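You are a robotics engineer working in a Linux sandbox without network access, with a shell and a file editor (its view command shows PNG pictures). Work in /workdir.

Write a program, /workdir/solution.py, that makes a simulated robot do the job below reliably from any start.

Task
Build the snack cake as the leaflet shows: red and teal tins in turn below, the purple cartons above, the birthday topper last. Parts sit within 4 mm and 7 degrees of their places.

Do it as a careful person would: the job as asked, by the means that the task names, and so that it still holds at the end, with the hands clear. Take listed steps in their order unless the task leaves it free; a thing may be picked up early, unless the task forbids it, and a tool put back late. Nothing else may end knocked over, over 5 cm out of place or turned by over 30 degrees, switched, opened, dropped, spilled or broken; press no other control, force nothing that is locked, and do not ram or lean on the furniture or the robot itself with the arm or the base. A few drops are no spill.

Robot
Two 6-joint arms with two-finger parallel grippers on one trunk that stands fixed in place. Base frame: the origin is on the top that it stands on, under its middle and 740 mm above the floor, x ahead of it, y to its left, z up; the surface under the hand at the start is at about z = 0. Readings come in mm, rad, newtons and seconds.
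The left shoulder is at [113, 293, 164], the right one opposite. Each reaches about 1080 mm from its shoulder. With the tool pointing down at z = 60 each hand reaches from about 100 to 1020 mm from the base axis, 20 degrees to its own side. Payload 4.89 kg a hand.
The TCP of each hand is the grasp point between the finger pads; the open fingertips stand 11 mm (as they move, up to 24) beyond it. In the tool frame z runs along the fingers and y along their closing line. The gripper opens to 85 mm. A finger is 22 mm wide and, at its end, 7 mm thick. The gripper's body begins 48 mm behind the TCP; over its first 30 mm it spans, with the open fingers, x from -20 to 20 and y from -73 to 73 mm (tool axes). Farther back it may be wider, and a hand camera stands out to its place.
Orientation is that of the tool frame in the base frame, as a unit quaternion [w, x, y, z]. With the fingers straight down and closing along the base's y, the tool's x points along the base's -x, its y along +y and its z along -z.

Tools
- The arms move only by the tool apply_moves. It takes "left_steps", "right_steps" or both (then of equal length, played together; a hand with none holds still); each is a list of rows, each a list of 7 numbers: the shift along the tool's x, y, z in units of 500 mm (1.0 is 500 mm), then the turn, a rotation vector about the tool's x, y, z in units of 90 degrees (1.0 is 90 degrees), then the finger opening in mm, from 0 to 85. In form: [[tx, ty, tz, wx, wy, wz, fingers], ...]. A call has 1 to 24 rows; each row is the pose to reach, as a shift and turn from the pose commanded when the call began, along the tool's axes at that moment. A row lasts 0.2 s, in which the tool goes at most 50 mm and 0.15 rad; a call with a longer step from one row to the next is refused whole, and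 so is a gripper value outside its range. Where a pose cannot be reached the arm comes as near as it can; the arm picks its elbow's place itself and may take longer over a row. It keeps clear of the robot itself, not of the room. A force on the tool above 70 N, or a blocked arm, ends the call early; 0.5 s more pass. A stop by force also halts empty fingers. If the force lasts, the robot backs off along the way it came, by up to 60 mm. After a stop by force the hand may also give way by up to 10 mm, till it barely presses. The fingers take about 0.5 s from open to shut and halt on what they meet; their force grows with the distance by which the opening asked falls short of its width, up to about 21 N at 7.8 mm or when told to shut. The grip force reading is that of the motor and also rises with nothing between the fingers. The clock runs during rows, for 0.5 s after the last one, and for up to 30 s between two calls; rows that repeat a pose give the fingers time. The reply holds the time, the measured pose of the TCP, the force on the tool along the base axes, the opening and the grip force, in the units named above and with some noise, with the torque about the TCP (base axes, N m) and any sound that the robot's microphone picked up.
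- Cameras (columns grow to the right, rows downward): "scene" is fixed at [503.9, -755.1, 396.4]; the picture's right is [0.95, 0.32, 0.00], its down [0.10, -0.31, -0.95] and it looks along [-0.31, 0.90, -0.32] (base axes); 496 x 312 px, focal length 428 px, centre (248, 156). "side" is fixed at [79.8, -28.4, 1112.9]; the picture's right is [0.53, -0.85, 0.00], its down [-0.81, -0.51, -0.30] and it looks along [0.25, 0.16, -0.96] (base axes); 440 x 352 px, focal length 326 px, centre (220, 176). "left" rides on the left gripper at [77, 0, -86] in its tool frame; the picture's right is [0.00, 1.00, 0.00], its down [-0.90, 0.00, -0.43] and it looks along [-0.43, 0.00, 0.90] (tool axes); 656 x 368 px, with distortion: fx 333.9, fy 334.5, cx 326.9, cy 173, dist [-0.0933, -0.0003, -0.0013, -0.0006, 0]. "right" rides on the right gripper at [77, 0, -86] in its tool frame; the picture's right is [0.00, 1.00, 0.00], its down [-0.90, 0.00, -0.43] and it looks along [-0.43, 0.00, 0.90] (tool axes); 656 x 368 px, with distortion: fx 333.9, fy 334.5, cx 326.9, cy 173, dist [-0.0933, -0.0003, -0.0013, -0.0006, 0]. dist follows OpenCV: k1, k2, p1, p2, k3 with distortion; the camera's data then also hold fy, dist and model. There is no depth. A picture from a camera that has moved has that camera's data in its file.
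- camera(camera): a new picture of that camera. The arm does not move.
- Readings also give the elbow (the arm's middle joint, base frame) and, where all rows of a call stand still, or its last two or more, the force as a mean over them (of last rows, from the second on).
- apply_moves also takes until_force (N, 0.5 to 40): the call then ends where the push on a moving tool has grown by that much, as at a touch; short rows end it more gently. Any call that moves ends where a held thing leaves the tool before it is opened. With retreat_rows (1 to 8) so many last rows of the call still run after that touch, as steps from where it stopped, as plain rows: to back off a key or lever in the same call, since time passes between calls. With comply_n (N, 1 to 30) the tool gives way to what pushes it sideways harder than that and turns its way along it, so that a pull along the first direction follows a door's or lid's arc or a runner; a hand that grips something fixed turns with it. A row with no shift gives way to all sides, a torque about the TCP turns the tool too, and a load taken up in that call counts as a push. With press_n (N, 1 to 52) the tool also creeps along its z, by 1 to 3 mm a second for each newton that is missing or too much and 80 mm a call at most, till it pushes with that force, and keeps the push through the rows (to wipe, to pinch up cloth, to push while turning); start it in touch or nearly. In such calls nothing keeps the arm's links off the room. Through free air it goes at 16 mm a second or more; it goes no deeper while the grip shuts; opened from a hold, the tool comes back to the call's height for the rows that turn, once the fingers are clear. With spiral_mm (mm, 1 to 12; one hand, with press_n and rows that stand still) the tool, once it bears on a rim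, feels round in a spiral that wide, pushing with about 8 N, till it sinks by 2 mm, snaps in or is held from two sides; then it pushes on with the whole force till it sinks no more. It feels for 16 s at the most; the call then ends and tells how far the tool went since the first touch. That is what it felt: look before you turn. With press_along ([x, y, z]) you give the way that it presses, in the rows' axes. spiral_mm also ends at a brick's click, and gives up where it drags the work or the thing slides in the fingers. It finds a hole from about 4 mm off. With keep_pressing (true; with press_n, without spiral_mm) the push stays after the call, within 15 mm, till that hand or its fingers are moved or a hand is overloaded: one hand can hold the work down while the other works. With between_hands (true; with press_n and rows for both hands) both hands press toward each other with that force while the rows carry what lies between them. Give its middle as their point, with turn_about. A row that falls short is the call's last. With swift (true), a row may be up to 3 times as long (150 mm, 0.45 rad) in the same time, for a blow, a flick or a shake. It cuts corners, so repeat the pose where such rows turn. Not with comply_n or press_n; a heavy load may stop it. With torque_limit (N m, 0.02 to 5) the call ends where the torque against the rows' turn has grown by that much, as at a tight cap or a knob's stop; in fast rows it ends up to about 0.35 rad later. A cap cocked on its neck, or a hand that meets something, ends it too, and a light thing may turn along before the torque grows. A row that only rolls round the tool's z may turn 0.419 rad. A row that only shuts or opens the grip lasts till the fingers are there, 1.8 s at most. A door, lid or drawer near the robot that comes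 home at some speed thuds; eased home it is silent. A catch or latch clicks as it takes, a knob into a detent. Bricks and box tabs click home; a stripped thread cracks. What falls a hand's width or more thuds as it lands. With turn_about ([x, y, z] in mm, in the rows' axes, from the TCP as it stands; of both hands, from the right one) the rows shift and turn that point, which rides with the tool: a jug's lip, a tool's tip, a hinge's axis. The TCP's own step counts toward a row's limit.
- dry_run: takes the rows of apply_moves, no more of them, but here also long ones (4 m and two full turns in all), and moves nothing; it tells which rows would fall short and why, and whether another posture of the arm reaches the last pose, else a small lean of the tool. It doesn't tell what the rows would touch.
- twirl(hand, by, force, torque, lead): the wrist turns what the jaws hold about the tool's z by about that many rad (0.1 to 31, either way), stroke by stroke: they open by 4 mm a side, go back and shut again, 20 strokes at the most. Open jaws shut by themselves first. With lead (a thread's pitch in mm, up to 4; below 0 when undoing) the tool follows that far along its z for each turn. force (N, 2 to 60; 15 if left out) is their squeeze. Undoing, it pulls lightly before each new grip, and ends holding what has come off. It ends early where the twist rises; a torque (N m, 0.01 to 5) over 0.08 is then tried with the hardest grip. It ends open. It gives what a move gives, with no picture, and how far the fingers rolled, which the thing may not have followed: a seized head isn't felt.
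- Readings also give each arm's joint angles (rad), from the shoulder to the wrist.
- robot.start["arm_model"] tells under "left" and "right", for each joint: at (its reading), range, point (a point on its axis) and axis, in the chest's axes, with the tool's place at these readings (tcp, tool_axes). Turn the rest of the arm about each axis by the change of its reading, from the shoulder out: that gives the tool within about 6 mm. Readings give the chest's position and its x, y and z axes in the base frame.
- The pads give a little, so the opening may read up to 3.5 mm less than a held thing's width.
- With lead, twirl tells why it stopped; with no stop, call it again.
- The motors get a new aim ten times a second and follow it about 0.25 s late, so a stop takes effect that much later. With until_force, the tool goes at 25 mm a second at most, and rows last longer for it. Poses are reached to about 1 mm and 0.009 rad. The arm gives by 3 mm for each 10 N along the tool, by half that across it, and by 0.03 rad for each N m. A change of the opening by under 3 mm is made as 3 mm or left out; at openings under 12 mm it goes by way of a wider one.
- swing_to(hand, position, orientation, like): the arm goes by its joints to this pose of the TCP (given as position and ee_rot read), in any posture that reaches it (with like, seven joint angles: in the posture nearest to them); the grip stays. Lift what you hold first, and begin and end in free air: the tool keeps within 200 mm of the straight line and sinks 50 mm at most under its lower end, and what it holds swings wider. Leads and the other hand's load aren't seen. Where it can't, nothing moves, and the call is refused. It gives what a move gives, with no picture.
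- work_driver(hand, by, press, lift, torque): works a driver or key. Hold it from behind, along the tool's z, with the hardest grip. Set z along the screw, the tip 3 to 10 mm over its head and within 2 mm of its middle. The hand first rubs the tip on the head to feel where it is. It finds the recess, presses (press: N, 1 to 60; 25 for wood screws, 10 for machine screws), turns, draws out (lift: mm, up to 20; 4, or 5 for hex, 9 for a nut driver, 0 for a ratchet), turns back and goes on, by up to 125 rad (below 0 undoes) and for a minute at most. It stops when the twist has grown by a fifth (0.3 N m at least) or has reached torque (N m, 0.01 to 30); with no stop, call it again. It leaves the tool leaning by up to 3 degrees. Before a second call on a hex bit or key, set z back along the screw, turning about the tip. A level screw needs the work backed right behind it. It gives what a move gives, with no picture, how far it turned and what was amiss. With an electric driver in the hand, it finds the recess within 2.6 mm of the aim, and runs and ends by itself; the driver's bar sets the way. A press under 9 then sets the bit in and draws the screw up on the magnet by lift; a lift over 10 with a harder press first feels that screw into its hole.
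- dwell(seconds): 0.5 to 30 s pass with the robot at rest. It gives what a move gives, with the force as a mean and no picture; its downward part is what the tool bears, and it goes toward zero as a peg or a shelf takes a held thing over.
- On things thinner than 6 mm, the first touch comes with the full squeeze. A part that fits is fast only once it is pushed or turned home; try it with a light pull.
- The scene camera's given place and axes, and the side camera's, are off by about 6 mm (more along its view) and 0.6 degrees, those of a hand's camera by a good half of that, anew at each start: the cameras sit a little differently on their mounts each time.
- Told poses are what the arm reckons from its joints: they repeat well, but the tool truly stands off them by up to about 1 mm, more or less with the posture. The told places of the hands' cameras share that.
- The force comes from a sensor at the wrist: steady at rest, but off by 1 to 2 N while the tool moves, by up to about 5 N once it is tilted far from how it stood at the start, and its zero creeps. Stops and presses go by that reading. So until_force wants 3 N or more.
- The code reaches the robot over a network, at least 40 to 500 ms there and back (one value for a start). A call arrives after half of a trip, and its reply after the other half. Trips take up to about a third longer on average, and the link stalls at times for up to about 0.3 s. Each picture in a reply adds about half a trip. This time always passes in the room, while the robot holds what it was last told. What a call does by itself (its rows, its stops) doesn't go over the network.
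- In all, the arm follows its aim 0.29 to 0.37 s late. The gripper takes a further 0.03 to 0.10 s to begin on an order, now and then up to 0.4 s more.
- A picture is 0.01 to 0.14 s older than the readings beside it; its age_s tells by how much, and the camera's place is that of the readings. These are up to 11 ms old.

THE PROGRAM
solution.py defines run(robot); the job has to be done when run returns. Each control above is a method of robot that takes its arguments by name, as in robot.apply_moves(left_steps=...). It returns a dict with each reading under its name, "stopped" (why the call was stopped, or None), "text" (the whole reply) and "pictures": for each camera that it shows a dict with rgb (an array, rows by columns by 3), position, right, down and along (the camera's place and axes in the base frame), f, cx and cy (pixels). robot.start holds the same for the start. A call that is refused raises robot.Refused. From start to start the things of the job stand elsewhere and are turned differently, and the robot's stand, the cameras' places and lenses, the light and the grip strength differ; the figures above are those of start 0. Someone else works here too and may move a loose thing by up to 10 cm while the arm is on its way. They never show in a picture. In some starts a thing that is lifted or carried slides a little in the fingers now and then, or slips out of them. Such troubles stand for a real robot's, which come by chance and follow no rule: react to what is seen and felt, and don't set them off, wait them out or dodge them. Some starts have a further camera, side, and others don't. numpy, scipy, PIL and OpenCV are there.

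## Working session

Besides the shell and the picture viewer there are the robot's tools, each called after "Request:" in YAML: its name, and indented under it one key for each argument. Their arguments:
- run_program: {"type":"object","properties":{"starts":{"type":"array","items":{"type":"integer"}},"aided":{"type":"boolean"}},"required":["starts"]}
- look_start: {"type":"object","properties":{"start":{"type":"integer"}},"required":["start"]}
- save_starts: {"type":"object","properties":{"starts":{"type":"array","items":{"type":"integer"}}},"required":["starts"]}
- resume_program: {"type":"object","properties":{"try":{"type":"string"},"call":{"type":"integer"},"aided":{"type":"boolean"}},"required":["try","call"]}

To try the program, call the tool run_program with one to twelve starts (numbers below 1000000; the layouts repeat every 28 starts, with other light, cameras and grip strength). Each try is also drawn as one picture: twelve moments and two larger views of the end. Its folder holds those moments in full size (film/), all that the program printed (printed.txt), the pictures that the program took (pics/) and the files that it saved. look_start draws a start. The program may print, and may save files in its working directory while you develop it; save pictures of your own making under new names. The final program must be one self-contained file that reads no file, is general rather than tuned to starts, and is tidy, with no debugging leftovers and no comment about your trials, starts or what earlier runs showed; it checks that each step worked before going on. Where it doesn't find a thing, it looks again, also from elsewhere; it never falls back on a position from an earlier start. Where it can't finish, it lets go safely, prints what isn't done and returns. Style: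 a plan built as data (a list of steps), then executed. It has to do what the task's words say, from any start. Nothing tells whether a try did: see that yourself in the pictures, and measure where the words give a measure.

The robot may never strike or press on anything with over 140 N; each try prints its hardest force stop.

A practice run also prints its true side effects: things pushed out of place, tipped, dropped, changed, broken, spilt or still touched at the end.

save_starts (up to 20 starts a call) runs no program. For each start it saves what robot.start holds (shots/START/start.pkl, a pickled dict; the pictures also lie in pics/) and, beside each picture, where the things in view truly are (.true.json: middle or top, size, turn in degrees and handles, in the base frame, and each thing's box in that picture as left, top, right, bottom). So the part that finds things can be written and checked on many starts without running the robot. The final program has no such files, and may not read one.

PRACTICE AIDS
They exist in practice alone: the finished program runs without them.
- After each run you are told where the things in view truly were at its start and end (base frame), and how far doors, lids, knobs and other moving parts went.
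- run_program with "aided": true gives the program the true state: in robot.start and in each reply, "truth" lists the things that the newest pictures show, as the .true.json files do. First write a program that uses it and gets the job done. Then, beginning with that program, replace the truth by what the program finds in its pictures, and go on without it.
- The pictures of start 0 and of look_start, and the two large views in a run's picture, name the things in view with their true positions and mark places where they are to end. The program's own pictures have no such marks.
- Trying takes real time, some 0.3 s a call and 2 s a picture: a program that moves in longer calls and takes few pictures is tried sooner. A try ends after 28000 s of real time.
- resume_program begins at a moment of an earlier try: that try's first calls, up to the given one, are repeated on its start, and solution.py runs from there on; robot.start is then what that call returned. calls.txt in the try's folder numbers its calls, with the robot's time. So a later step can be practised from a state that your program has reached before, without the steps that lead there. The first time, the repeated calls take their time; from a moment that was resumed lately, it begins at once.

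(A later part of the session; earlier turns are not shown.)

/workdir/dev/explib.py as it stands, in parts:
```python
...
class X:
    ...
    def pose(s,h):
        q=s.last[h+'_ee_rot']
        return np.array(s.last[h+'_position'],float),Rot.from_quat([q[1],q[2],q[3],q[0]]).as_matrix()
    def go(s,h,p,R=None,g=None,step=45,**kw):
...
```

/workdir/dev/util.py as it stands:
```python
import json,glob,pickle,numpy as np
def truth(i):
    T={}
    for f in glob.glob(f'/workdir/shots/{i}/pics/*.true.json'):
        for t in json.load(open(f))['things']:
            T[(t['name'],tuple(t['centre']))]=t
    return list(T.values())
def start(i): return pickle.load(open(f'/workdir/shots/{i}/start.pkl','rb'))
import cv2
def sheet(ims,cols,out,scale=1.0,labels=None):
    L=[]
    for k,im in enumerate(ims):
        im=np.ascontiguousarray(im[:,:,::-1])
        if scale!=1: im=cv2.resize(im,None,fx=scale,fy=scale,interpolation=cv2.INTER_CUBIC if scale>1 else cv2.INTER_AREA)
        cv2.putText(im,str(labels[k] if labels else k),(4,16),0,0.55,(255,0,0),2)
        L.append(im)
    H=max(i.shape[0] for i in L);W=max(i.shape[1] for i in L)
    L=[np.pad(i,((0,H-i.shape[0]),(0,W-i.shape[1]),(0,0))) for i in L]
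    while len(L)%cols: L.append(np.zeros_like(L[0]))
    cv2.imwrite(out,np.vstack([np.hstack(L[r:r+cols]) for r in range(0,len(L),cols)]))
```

View /workdir/dev/a.png

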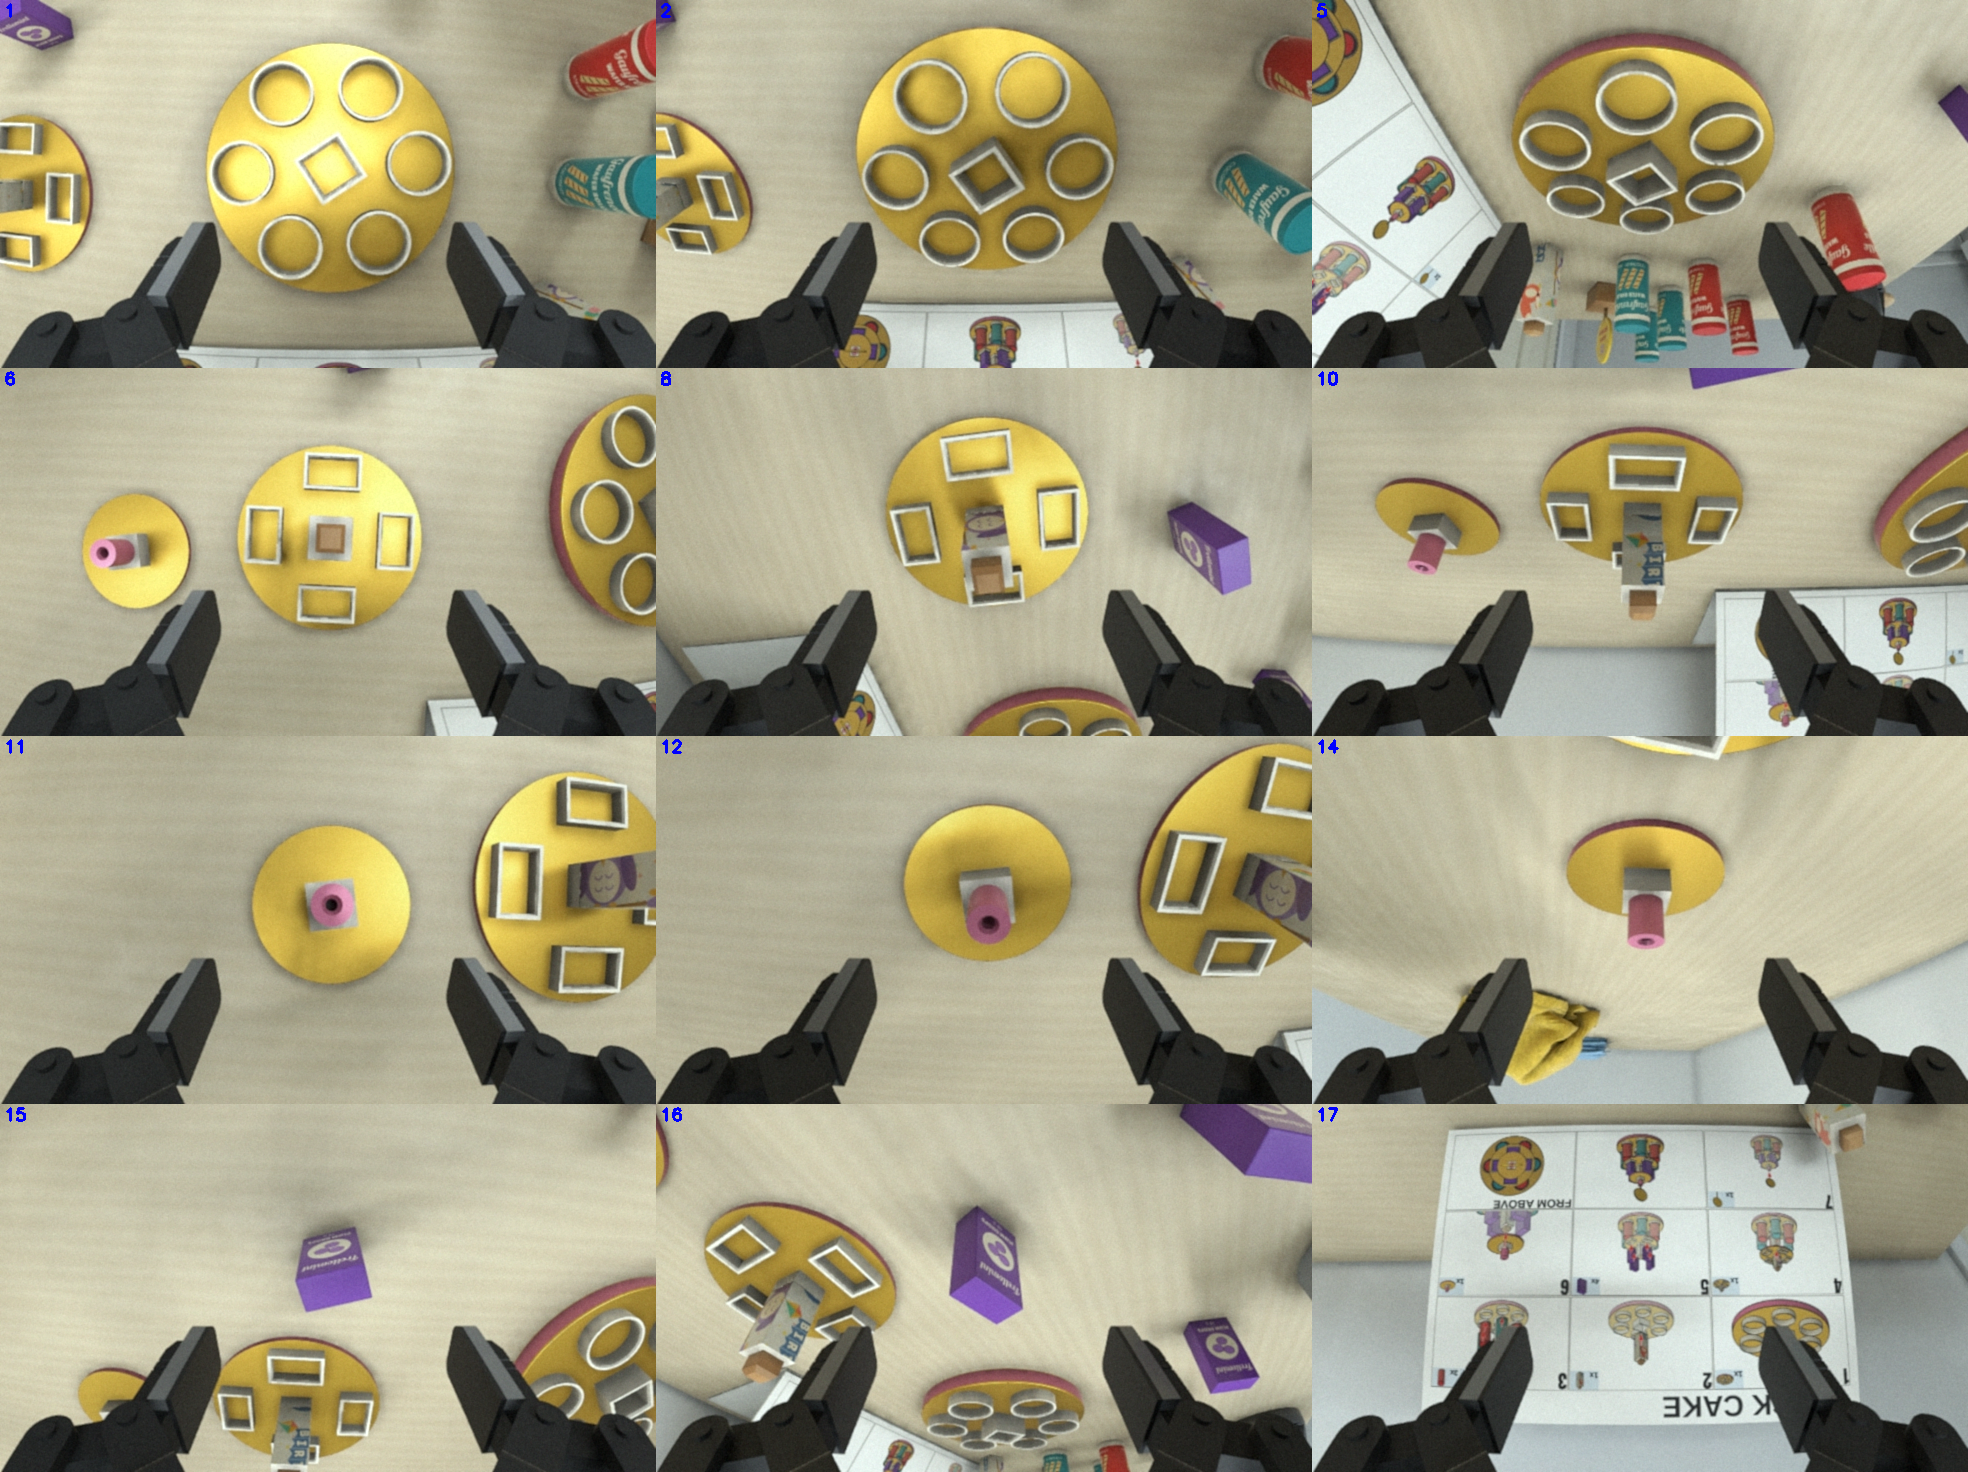

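View /workdir/dev/b.png

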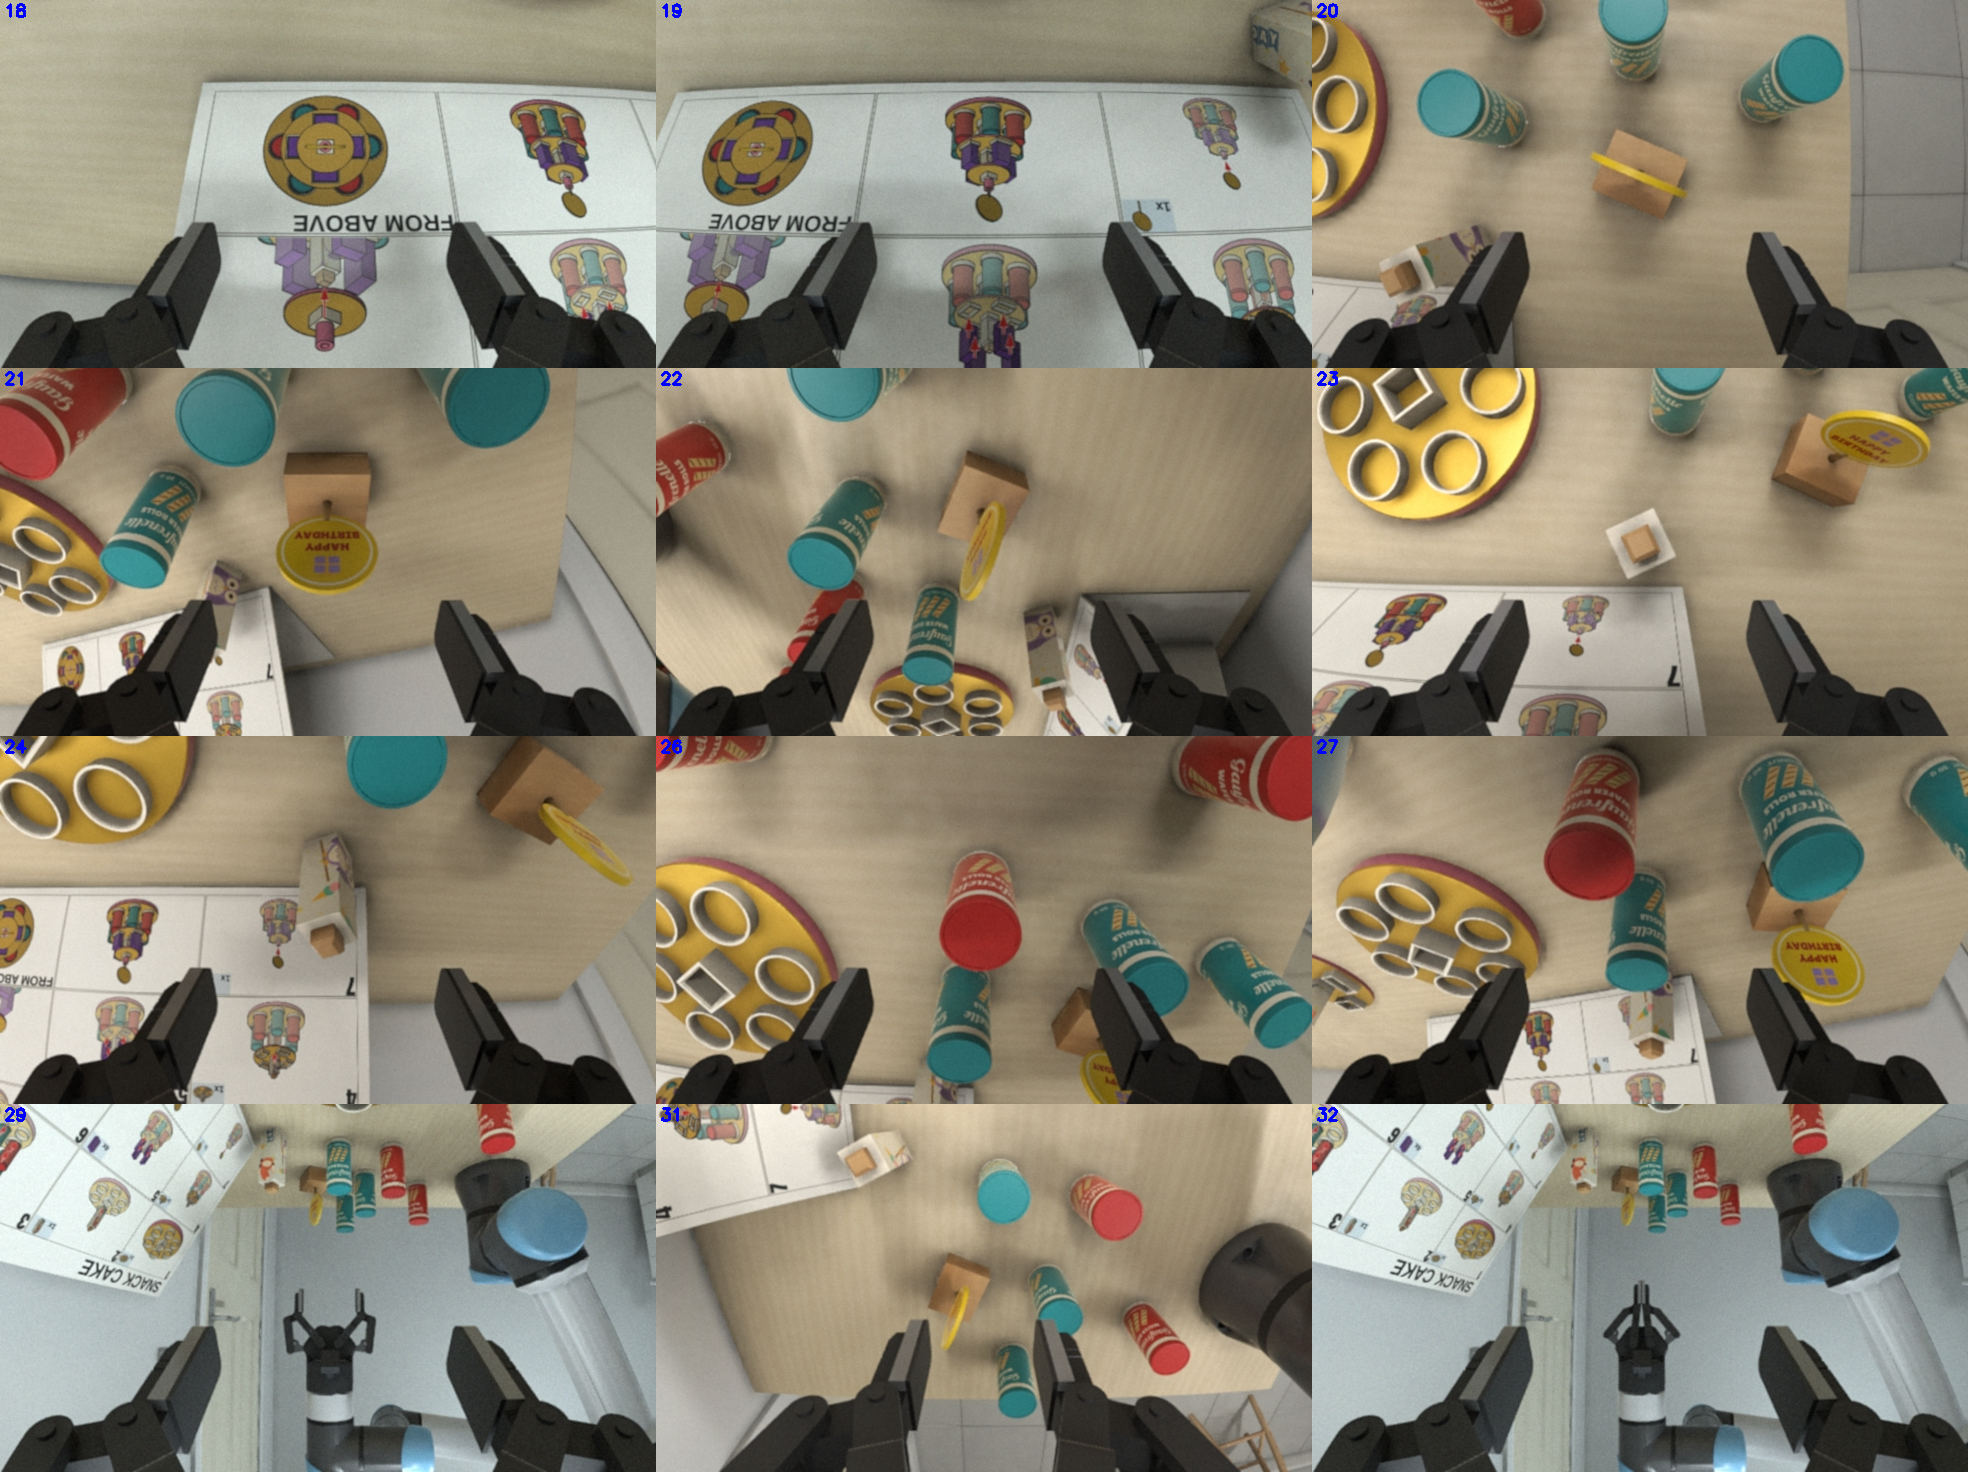

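```bash
cd /workdir/dev; python3 - <<'E'
from util import *
L=pickle.load(open('../runs/004_start1/log.pkl','rb'))
a=L[18]['pic']['rgb'][85:215,255:395][::-1,::-1]
b=L[19]['pic']['rgb'][90:230,270:410][::-1,::-1]
c=L[18]['pic']['rgb'][228:360,255:395][::-1,::-1]
d=L[11]['pic']['rgb'][100:240,260:400]
e=L[20]['pic']['rgb'][105:245,260:400]
f=L[14]['pic']['rgb'][80:220,260:400]
sheet([a,b,c,d,e,f],3,'a.png',3.5)
E
```

```text
(no output)
```

View /workdir/dev/a.png

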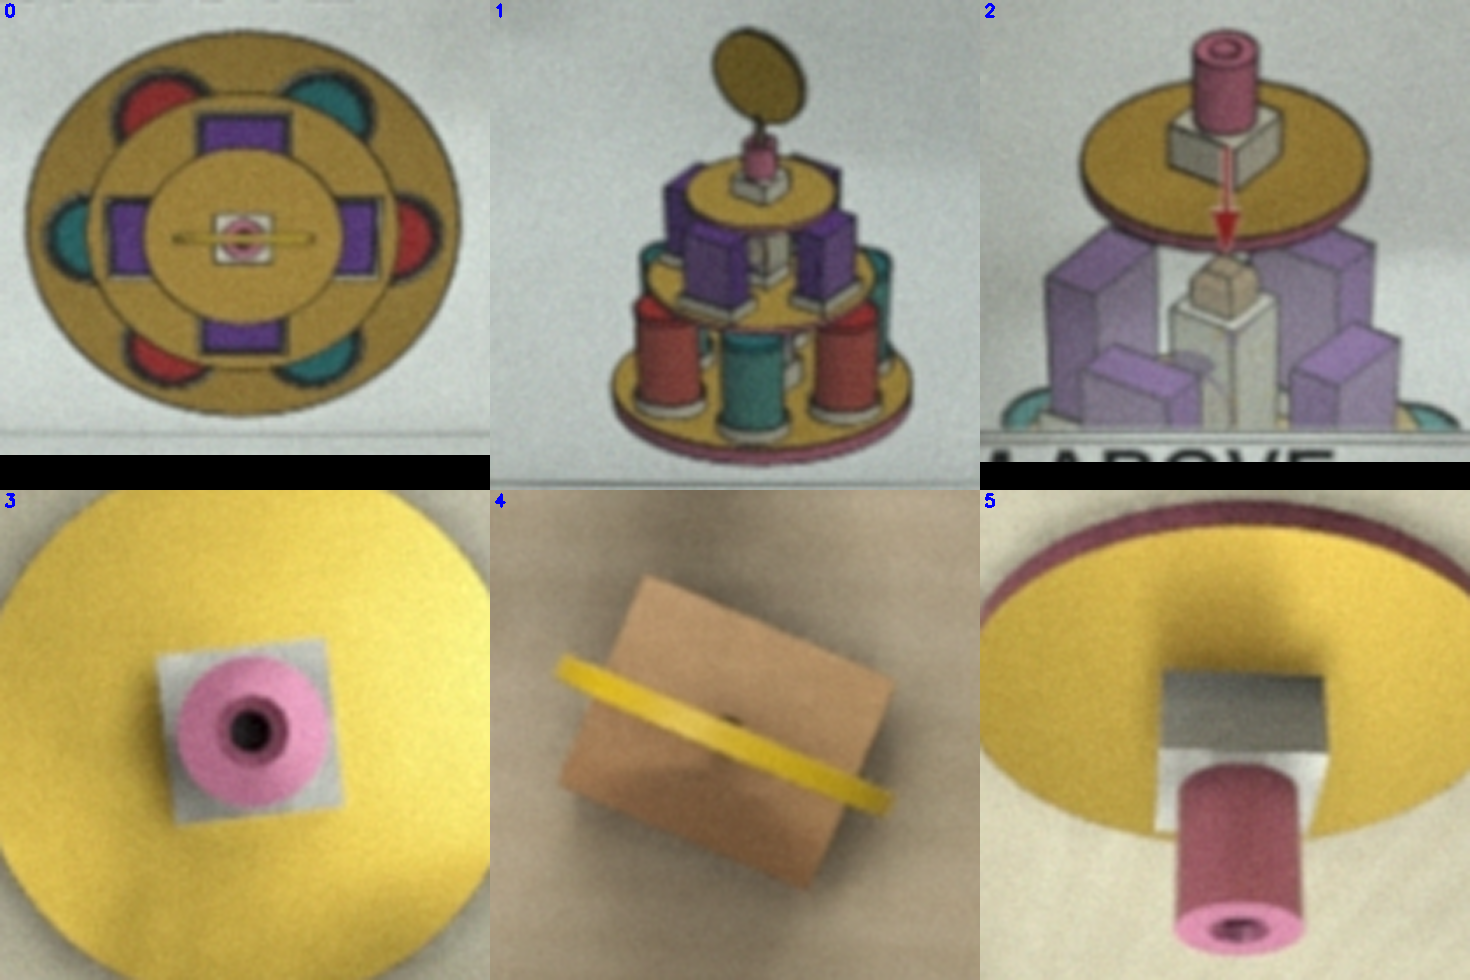

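```bash
cd /workdir/dev; python3 - <<'E'
from util import *
L=pickle.load(open('../runs/004_start1/log.pkl','rb'))
a=L[27]['pic']['rgb'][0:170,220:340][::-1,::-1]
b=L[27]['pic']['rgb'][0:170,420:560][::-1,::-1]
c=L[21]['pic']['rgb'][70:240,260:400][::-1,::-1]
d=L[24]['pic']['rgb'][80:250,260:400][::-1,::-1]
e=L[10]['pic']['rgb'][85:255,260:400][::-1,::-1]
f=L[5]['pic']['rgb'][50:220,260:400][::-1,::-1]
sheet([a,b,c,d,e,f],3,'a.png',3.2)
def col(i,u,v): return L[i]['pic']['rgb'][v-2:v+3,u-2:u+3].reshape(-1,3).mean(0).round()
print('gold',col(1,330,230),col(5,260,100),'table',col(1,150,100),col(23,420,200),'red',col(26,325,195),'teal',col(20,138,100),'purple',col(15,335,190),'pink',col(11,345,168),col(14,333,180),'peg',col(23,328,177),'white',col(23,335,152),'holder',col(20,320,150),'topper',col(21,300,195), 'leaf',col(23,200,250))
E
```

```text
gold [182. 154.  62.] [162. 135.  53.] table [218. 214. 187.] [175. 160. 132.] red [142.  38.  34.] teal [ 80. 146. 148.] purple [131.  90. 185.] pink [229. 157. 188.] [140.  80.  84.] peg [190. 152. 110.] white [217. 206. 188.] holder [176. 142. 102.] topper [118.  96.  12.] leaf [46. 43. 39.]
```

View /workdir/dev/a.png

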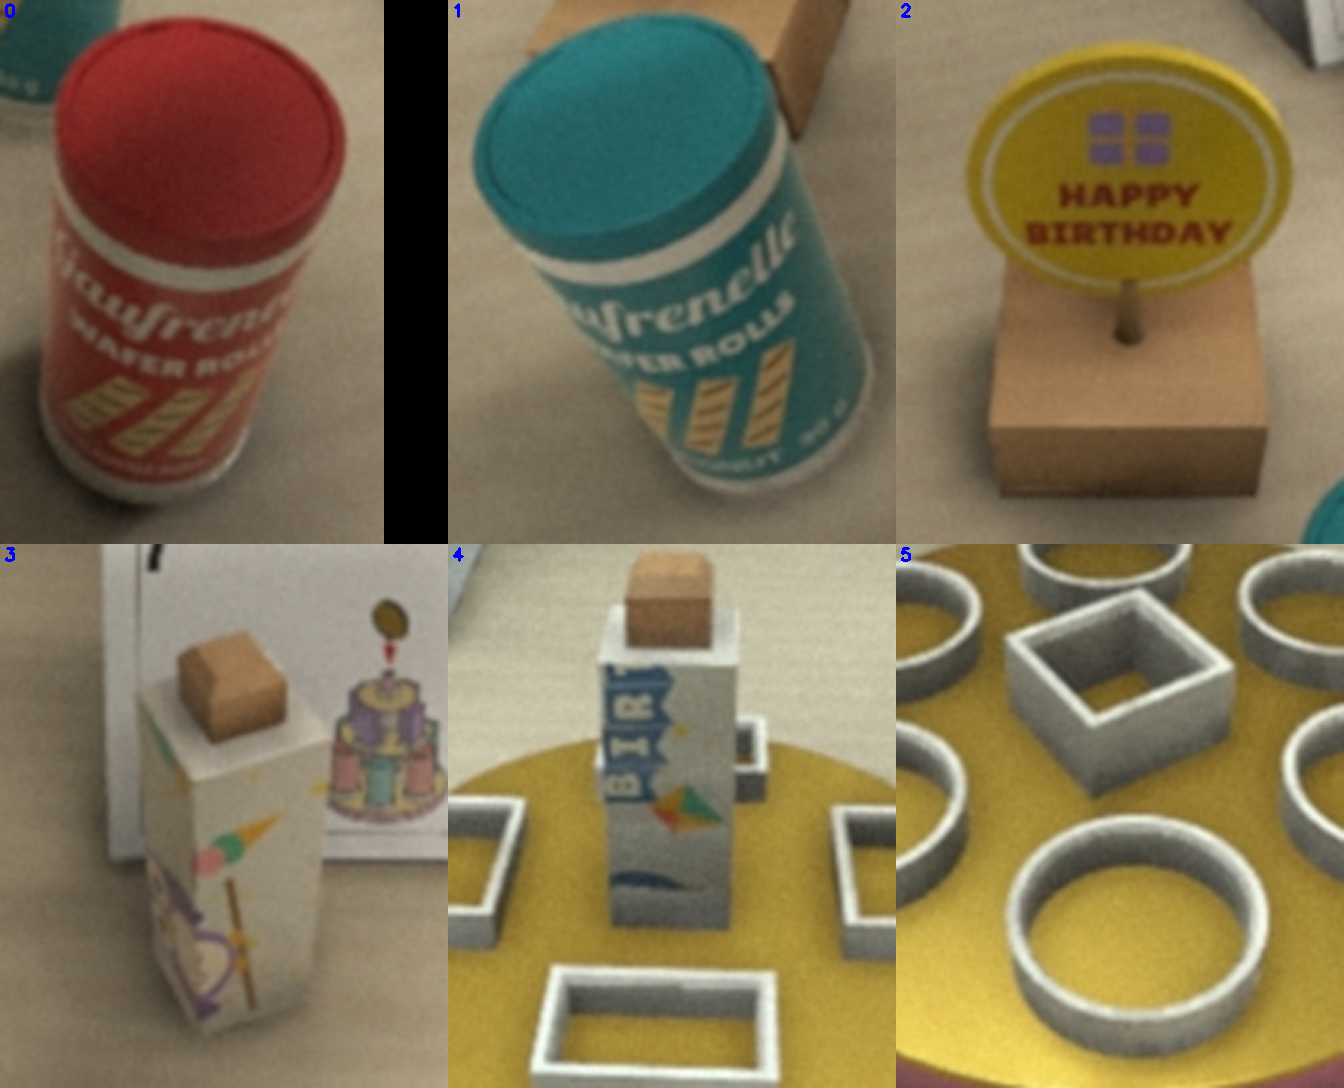

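```bash
cd /workdir/dev; cat > geo0.py <<'E'
# first geometry fit (development only)
from util import *
from scipy.spatial.transform import Rotation as Rot
from scipy.optimize import least_squares
from scipy.ndimage import map_coordinates, gaussian_filter1d
def rz(a): return Rot.from_euler('z',a,degrees=True).as_matrix()
class S:
    def __init__(s,rnd,hx,hy,z0,z1,paint,at=(0,0),turn=None,bore=None):
        s.round=rnd; s.half=np.array([hx,hy,(z1-z0)/2]); s.c=np.array([at[0],at[1],(z0+z1)/2]); s.R=np.eye(3) if turn is None else turn
        s.bore=None if bore is None else np.array([bore[0],bore[1],(z1-z0)/2]); s.paint=paint if isinstance(paint,tuple) else (paint,paint)
def span(o,d,rnd,h):
    with np.errstate(all='ignore'):
        if rnd:
            a=d[:,0]**2+d[:,1]**2+1e-12;b=o[0]*d[:,0]+o[1]*d[:,1];q=b*b-a*(o[0]**2+o[1]**2-h[0]**2)
            r=np.sqrt(np.maximum(q,0));return np.where(q>0,(-b-r)/a,np.inf),np.where(q>0,(-b+r)/a,-np.inf)
        t0=(-h[:2]-o[:2])/d[:,:2];t1=(h[:2]-o[:2])/d[:,:2]
        return np.minimum(t0,t1).max(1),np.maximum(t0,t1).min(1)
MAT={'table':(1.04,1,.9),'white':(1,1,1),'gold':(1.25,1,.45),'pink':(1.5,1,1.15),'red':(1.9,.5,.5),'teal':(.4,1.1,1.15),'purple':(1.1,.7,1.7),'wood':(1.2,1,.78),'yellow':(1.25,1,.2),'dark':(1,1,1),'cream':(1.02,1,.93)}
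NAMES=list(MAT);CH=np.array([[1,-1,0],[.5,.5,-1]]);MC=np.array([CH@np.array(MAT[n]) for n in NAMES])
def cast(eye,D,solids,R,t):
    best=np.full(len(D),np.inf);mat=np.zeros(len(D),int)
    for s in solids:
        M=R@s.R;o=M.T@(eye-t-R@s.c);d=D@M
        a,b=span(o,d,s.round,s.half)
        z0=(-s.half[2]-o[2])/d[:,2];z1=(s.half[2]-o[2])/d[:,2];lo=np.minimum(z0,z1);hi=np.minimum(b,np.maximum(z0,z1))
        top=lo>a;h=np.maximum(a,lo)
        if s.bore is not None:
            p,q=span(o,d,s.round,s.bore);ins=(h>p)&(h<q);h=np.where(ins,q,h);top&=~ins
        ok=(h<hi)&(h<best)&(h>0);best[ok]=h[ok];mat[ok]=np.where(top[ok],NAMES.index(s.paint[0]),NAMES.index(s.paint[1]))
    return best,mat
def units(solids,R,t,eye,sp):
    out=[]
    for k,s in enumerate(solids):
        for inner,h in ((0,s.half),(1,s.bore)):
            if h is None: continue
            if s.round:
                n=max(8,int(2*np.pi*h[0]/sp));a=np.arange(n)*2*np.pi/n
                for z in(-1,1): out+=[(k,inner,np.cos(x),np.sin(x),z,-np.sin(x),np.cos(x),0) for x in a]
                o=(R@s.R).T@(eye-t-R@s.c);r=np.hypot(*o[:2])
                if not inner and r>h[0]*1.05:
                    n=max(1,int(2*h[2]/sp))
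                    for sg in(-1,1):
                        x=np.arctan2(o[1],o[0])+sg*np.arccos(h[0]/r);out+=[(k,0,np.cos(x),np.sin(x),z,0,0,1) for z in (np.arange(n)+.5)*2/n-1]
            else:
                for ax in range(3):
                    n=max(1,int(2*h[ax]/sp));m=max(0,1-1.5/h[ax])
                    for u in(-1,1):
                        for v in(-1,1):
                            for w in ((np.arange(n)+.5)*2/n-1)*m:
                                p=np.roll([w,u,v],ax);out.append((k,inner,*p,*np.eye(3)[ax]))
    return np.array(out)
def place(solids,U):
    k=U[:,0].astype(int);H=np.array([[s.half,s.half if s.bore is None else s.bore] for s in solids])[k,U[:,1].astype(int)]
    M=np.array([s.R for s in solids])[k];C=np.array([s.c for s in solids])[k]
    return C+np.einsum('nij,nj->ni',M,U[:,2:5]*H),np.einsum('nij,nj->ni',M,U[:,5:8])
class V:
    def __init__(s,pic,gain=None):
        s.p=pic;s.R0=Rot.from_matrix(np.array([pic['right'],pic['down'],pic['along']]).T).as_matrix();s.e0=np.array(pic['position'],float)
        im=pic['rgb'].astype(np.float32)*gain;s.ch=im@CH.T.astype(np.float32)
    def cam(s,m): return s.R0@Rot.from_rotvec(m[3:]).as_matrix(),s.e0+s.R0@m[:3]
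    def proj(s,X,m):
        R,e=s.cam(m);c=(X-e)@R;x=c[:,0]/c[:,2];y=c[:,1]/c[:,2];r=x*x+y*y;k1,k2,p1,p2,_=s.p['dist'];f=1+k1*r+k2*r*r
        return np.c_[s.p['f']*(x*f+2*p1*x*y+p2*(r+2*x*x))+s.p['cx']-.5,s.p['fy']*(y*f+p1*(r+2*y*y)+2*p2*x*y)+s.p['cy']-.5]
def match(v,m,solids,R,t,rng,sp=2.):
    _,eye=v.cam(m);U=units(solids,R,t,eye,sp);P,T=place(solids,U);X=P@R.T+t;T=T@R.T
    D=X-eye;L=np.linalg.norm(D,axis=1);D/=L[:,None];N=np.cross(D,T);sn=np.linalg.norm(N,axis=1);N/=sn[:,None]+1e-9
    dep,_=cast(eye,D,solids,R,t);ms=[cast(eye,D+N*k/334,solids,R,t)[1] for k in(-2.5,-.7,.7,2.5)]
    dc=MC[ms[2]]-MC[ms[1]];nd=np.linalg.norm(dc,axis=1)
    uv=v.proj(X,m);tt=v.proj(X+T*.1,m)-uv;tt/=np.linalg.norm(tt,axis=1)[:,None]+1e-12;n=np.c_[-tt[:,1],tt[:,0]];n*=np.sign(((v.proj(X+N*.1,m)-uv)*n).sum(1))[:,None]
    ok=(dep>L-1)&(np.linalg.norm(MC[ms[0]]-MC[ms[1]],axis=1)<.13)&(np.linalg.norm(MC[ms[3]]-MC[ms[2]],axis=1)<.13)&(nd>.1)&(sn>.2)&(uv[:,0]>8)&(uv[:,0]<648)&(uv[:,1]>8)&(uv[:,1]<360)&~((uv[:,1]>215)&(abs(uv[:,0]-330)>100))
    U,uv,n,tt,dc=U[ok],uv[ok],n[ok],tt[ok],dc[ok]/nd[ok,None]
    off=np.arange(-rng-3,rng+3.01,.5);Q=uv[:,None,None]+n[:,None,None]*off[None,:,None,None]+tt[:,None,None]*np.array([-1,0,1])[None,None,:,None]
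    pr=sum(map_coordinates(v.ch[:,:,c],[Q[...,1],Q[...,0]],order=1,mode='nearest').mean(2)*dc[:,c:c+1] for c in(0,1))
    g=gaussian_filter1d(pr,1.6,axis=1,order=1)[:,6:-6]*2;off=off[6:-6]
    i=np.clip((g*np.exp(-(off/rng)**2*.5)).argmax(1),1,len(off)-2);r=np.arange(len(i));a,b,c=g[r,i-1],g[r,i],g[r,i+1]
    ok=(b>=a)&(b>=c)&(b>2.5);d=off[i]+.25*(a-c)/np.minimum(a-2*b+c,-1e-6)
    return U[ok],(uv+n*d[:,None])[ok],n[ok],b[ok]
def gain_of(pics):
    m=np.median(np.vstack([p['rgb'][:200:4,::4].reshape(-1,3)/(p['rgb'][:200:4,::4,1].reshape(-1,1)+1.) for p in pics]),0);return (np.array(MAT['table'])/m).astype(np.float32)
def overlay(v,m,solids,R,t,crop=None):
    _,eye=v.cam(m);U=units(solids,R,t,eye,.7);P,T=place(solids,U);X=P@R.T+t;D=X-eye;L=np.linalg.norm(D,axis=1);dep,_=cast(eye,D/L[:,None],solids,R,t)
    uv=v.proj(X[dep>L-1],m);im=cv2.resize(v.p['rgb'],None,fx=3,fy=3,interpolation=cv2.INTER_CUBIC);q=((uv+.5)*3).astype(int);q=q[(q[:,0]>=0)&(q[:,0]<1968)&(q[:,1]>=0)&(q[:,1]<1104)];im[q[:,1],q[:,0]]=(0,0,255)
    a=np.maximum(q.min(0)-12,0);b=q.max(0)+12;return im[a[1]:b[1],a[0]:b[0]]
G=dict(bR=100.,bz=12.,rr=70.,ro=25.,ri=22.5,rz=24.,so=19.,si=16.,sz=38.,
 mR=72.,mz=6.,mr=50.,mo1=21.5,mo2=13.5,mi1=19.,mi2=11.,msz=16.,mp=13.,mpz=70.,mg=8.,mgz=80.,
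 tR=46.,tz=6.,tb=13.,tbz=20.,tt=9.5,ttz=44.,
 lr=21.,l0=80.,l1=89.,br=20.,c0=72.,b0=5.,cx=18.,cy=10.,cz=62.,pw=15.,pz=90.,pg=8.,pgz=101.,dr=32.,dt=2.5,dz=77.)
def model(n,g):
    if n=='board': return [S(1,g['bR'],g['bR'],0,g['bz'],('gold','pink')),S(0,g['so'],g['so'],g['bz'],g['sz'],'white',bore=(g['si'],g['si']))]+[S(1,g['ro'],g['ro'],g['bz'],g['rz'],'white',at=rz(a)[:2,0]*g['rr'],bore=(g['ri'],g['ri'])) for a in range(0,360,60)]
    if n=='mid': return [S(1,g['mR'],g['mR'],0,g['mz'],('gold','pink')),S(0,g['mp'],g['mp'],g['mz'],g['mpz'],'white'),S(0,g['mg'],g['mg'],g['mpz'],g['mgz'],'wood')]+[S(0,g['mo2'],g['mo1'],g['mz'],g['msz'],'white',at=rz(a)[:2,0]*g['mr'],turn=rz(a),bore=(g['mi2'],g['mi1'])) for a in range(0,360,90)]
    if n=='top': return [S(1,g['tR'],g['tR'],0,g['tz'],('gold','pink')),S(0,g['tb'],g['tb'],g['tz'],g['tbz'],'white'),S(1,g['tt'],g['tt'],g['tbz'],g['ttz'],'pink')]
    if n in('red','teal'): return [S(1,g['br'],g['br'],0,g['b0'],'white'),S(1,g['br'],g['br'],g['b0'],g['c0'],n),S(1,g['br'],g['br'],g['c0'],g['l0'],'cream'),S(1,g['lr'],g['lr'],g['l0'],g['l1'],n)]
    if n=='carton': return [S(0,g['cx'],g['cy'],0,g['cz'],'purple')]
    if n=='pillar': return [S(0,g['pw'],g['pw'],0,g['pz'],'white'),S(0,g['pg'],g['pg'],g['pz'],g['pgz'],'wood')]
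    if n=='topper': return [S(1,g['dr'],g['dr'],g['dz']-g['dt'],g['dz']+g['dt'],'yellow',turn=Rot.from_euler('x',90,degrees=True).as_matrix())]
if __name__=='__main__':
    L=pickle.load(open('../runs/004_start1/log.pkl','rb'))
    gain={h:gain_of([l['pic'] for l in L if l['cam']==h]) for h in('left','right')};print(gain)
    views=[V(l['pic'],gain[l['cam']]) for l in L]
    objs=[('board',372,93,-147,[0,1,2,3,4,5,16,23,24,26,27]),('mid',396,-189,-3,[6,7,8,9,10,11,12,15,16]),('top',407,-347,96,[6,10,11,12,13,14]),('carton',250,-160,-75,[8,15,16]),('red',290,319,0,[26,27,31]),('teal',384,305,0,[20,21,22,31]),('teal',327,418,0,[20,27,31]),('pillar',491,276,25,[20,23,24,25,31]),('topper',428,422,-113,[20,21,22,23,24,27])]
    keys=list(G);x0=np.r_[np.zeros(12),np.array([[o[1],o[2],0,o[3]] for o in objs],float).ravel(),[G[k] for k in keys]]
    sig=np.r_[np.tile([3,3,3,.006,.006,.006],2),np.tile([.5,.5,.2,1.],len(objs)),np.full(len(keys),3.)]
    def un(x): return {'left':x[:6],'right':x[6:12]},x[12:12+4*len(objs)].reshape(-1,4),dict(zip(keys,x[12+4*len(objs):]))
    x=x0.copy()
    for rng in(9,6,4,3,2,2):
        M,P,g=un(x);obs=[(k,i,match(views[i],M[L[i]['cam']],model(o[0],g),rz(P[k,3]),P[k,:3],rng,3.)) for k,o in enumerate(objs) for i in o[4]]
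        def res(x,raw=False):
            M,P,g=un(x[:len(x0)]);mods=[model(o[0],g) for o in objs];r=[]
            for k,i,(U,m,n,b) in obs:
                r.append(((views[i].proj(place(mods[k],U)[0]@rz(P[k,3]).T+P[k,:3],M[L[i]['cam']])-m)*n).sum(1) if len(U) else np.zeros(0))
            if raw: return r
            r=np.concatenate(r);c=rng/4;return np.r_[np.sign(r)*c*np.sqrt(np.log1p((r/c)**2)),(x-x0)/sig]
        x=least_squares(res,x,x_scale=sig,max_nfev=6).x
        r=res(x,True);print(rng,np.median(abs(np.concatenate(r))))
    M,P,g=un(x);print({k:np.round(v,4) for k,v in M.items()});print(np.round(P,2));print({k:round(float(v),2) for k,v in g.items()})
    print([(objs[k][0],i,len(q),round(float(np.median(abs(q))),2)) for (k,i,_),q in zip(obs,r) if len(q)])
    pickle.dump((M,P,g),open('geo0.pkl','wb'))
    sheet([overlay(views[i],M[L[i]['cam']],model(objs[k][0],g),rz(P[k,3]),P[k,:3]) for k,i in((0,5),(1,10),(2,14),(4,27),(7,24),(8,21))],3,'a.png',0.8)
E
time python3 geo0.py
```

```text
{'left': array([0.9533333, 1.0072464, 1.1042017], dtype=float32), 'right': array([1.0248544, 1.0055555, 1.0449665], dtype=float32)}
9 0.3364657690160949
6 0.29464923507270036
4 0.28208755369284183
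3 0.23436513388199506
2 0.17569302303140316
2 0.17228217988786618
{'left': array([ 7.9180e-01, -1.3073e+00, -4.8990e+00,  3.1000e-03, -1.8000e-03,
       -6.4000e-03]), 'right': array([-2.1341e+00,  1.7166e+00,  3.1850e-01, -2.3000e-03, -3.7000e-03,
        1.0000e-04])}
[[ 3.7323e+02  9.3230e+01  2.8000e-01 -1.4661e+02]
 [ 3.9750e+02 -1.8903e+02  4.9000e-01 -2.8000e+00]
 [ 4.0807e+02 -3.4663e+02  7.0000e-02  9.6620e+01]
 [ 2.5131e+02 -1.5922e+02  8.0000e-02 -7.5320e+01]
 [ 2.9012e+02  3.1914e+02  1.0000e-01 -0.0000e+00]
 [ 3.8369e+02  3.0508e+02  1.5000e-01 -0.0000e+00]
 [ 3.2725e+02  4.1817e+02 -2.0000e-01 -0.0000e+00]
 [ 4.9031e+02  2.7704e+02  1.0000e-02  2.5330e+01]
 [ 4.2697e+02  4.2206e+02  0.0000e+00 -1.1274e+02]]
{'bR': 99.68, 'bz': 16.32, 'rr': 67.98, 'ro': 24.7, 'ri': 21.58, 'rz': 28.74, 'so': 19.54, 'si': 15.67, 'sz': 38.99, 'mR': 71.96, 'mz': 5.66, 'mr': 50.02, 'mo1': 21.67, 'mo2': 13.52, 'mi1': 18.52, 'mi2': 10.66, 'msz': 16.06, 'mp': 12.95, 'mpz': 69.69, 'mg': 7.83, 'mgz': 80.9, 'tR': 45.96, 'tz': 5.94, 'tb': 13.09, 'tbz': 21.39, 'tt': 9.86, 'ttz': 45.13, 'lr': 20.72, 'l0': 82.82, 'l1': 89.19, 'br': 20.6, 'c0': 76.5, 'b0': 10.04, 'cx': 17.77, 'cy': 9.57, 'cz': 62.74, 'pw': 15.02, 'pz': 91.32, 'pg': 7.89, 'pgz': 102.11, 'dr': 31.87, 'dt': 2.07, 'dz': 77.45}
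[('board', 0, 538, 0.17), ('board', 1, 639, 0.14), ('board', 2, 648, 0.18), ('board', 3, 589, 0.16), ('board', 4, 634, 0.15), ('board', 5, 568, 0.15), ('board', 16, 298, 0.44), ('board', 23, 340, 0.24), ('board', 24, 73, 0.53), ('board', 26, 129, 0.17), ('board', 27, 201, 0.5), ('mid', 6, 391, 0.17), ('mid', 7, 380, 0.15), ('mid', 8, 381, 0.16), ('mid', 9, 389, 0.17), ('mid', 10, 310, 0.21), ('mid', 11, 208, 0.18), ('mid', 12, 180, 0.18), ('mid', 15, 345, 0.14), ('mid', 16, 250, 0.19), ('top', 6, 85, 0.27), ('top', 10, 88, 0.32), ('top', 11, 116, 0.18), ('top', 12, 119, 0.1), ('top', 13, 127, 0.1), ('top', 14, 112, 0.2), ('carton', 8, 36, 0.12), ('carton', 15, 69, 0.07), ('carton', 16, 48, 0.12), ('red', 26, 101, 0.47), ('red', 27, 127, 0.19), ('red', 31, 101, 0.2), ('teal', 20, 58, 0.39), ('teal', 21, 102, 0.24), ('teal', 22, 105, 0.15), ('teal', 31, 27, 0.53), ('teal', 20, 54, 0.21), ('teal', 27, 133, 0.11), ('teal', 31, 66, 0.14), ('pillar', 23, 37, 0.42), ('pillar', 24, 15, 0.17), ('pillar', 25, 32, 0.22), ('pillar', 31, 67, 0.17), ('topper', 20, 63, 0.09), ('topper', 21, 51, 0.39), ('topper', 22, 39, 0.26), ('topper', 23, 55, 0.13), ('topper', 24, 37, 0.46), ('topper', 27, 24, 0.55)]
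real	0m22.524s
user	0m28.982s
sys	0m0.412s
```

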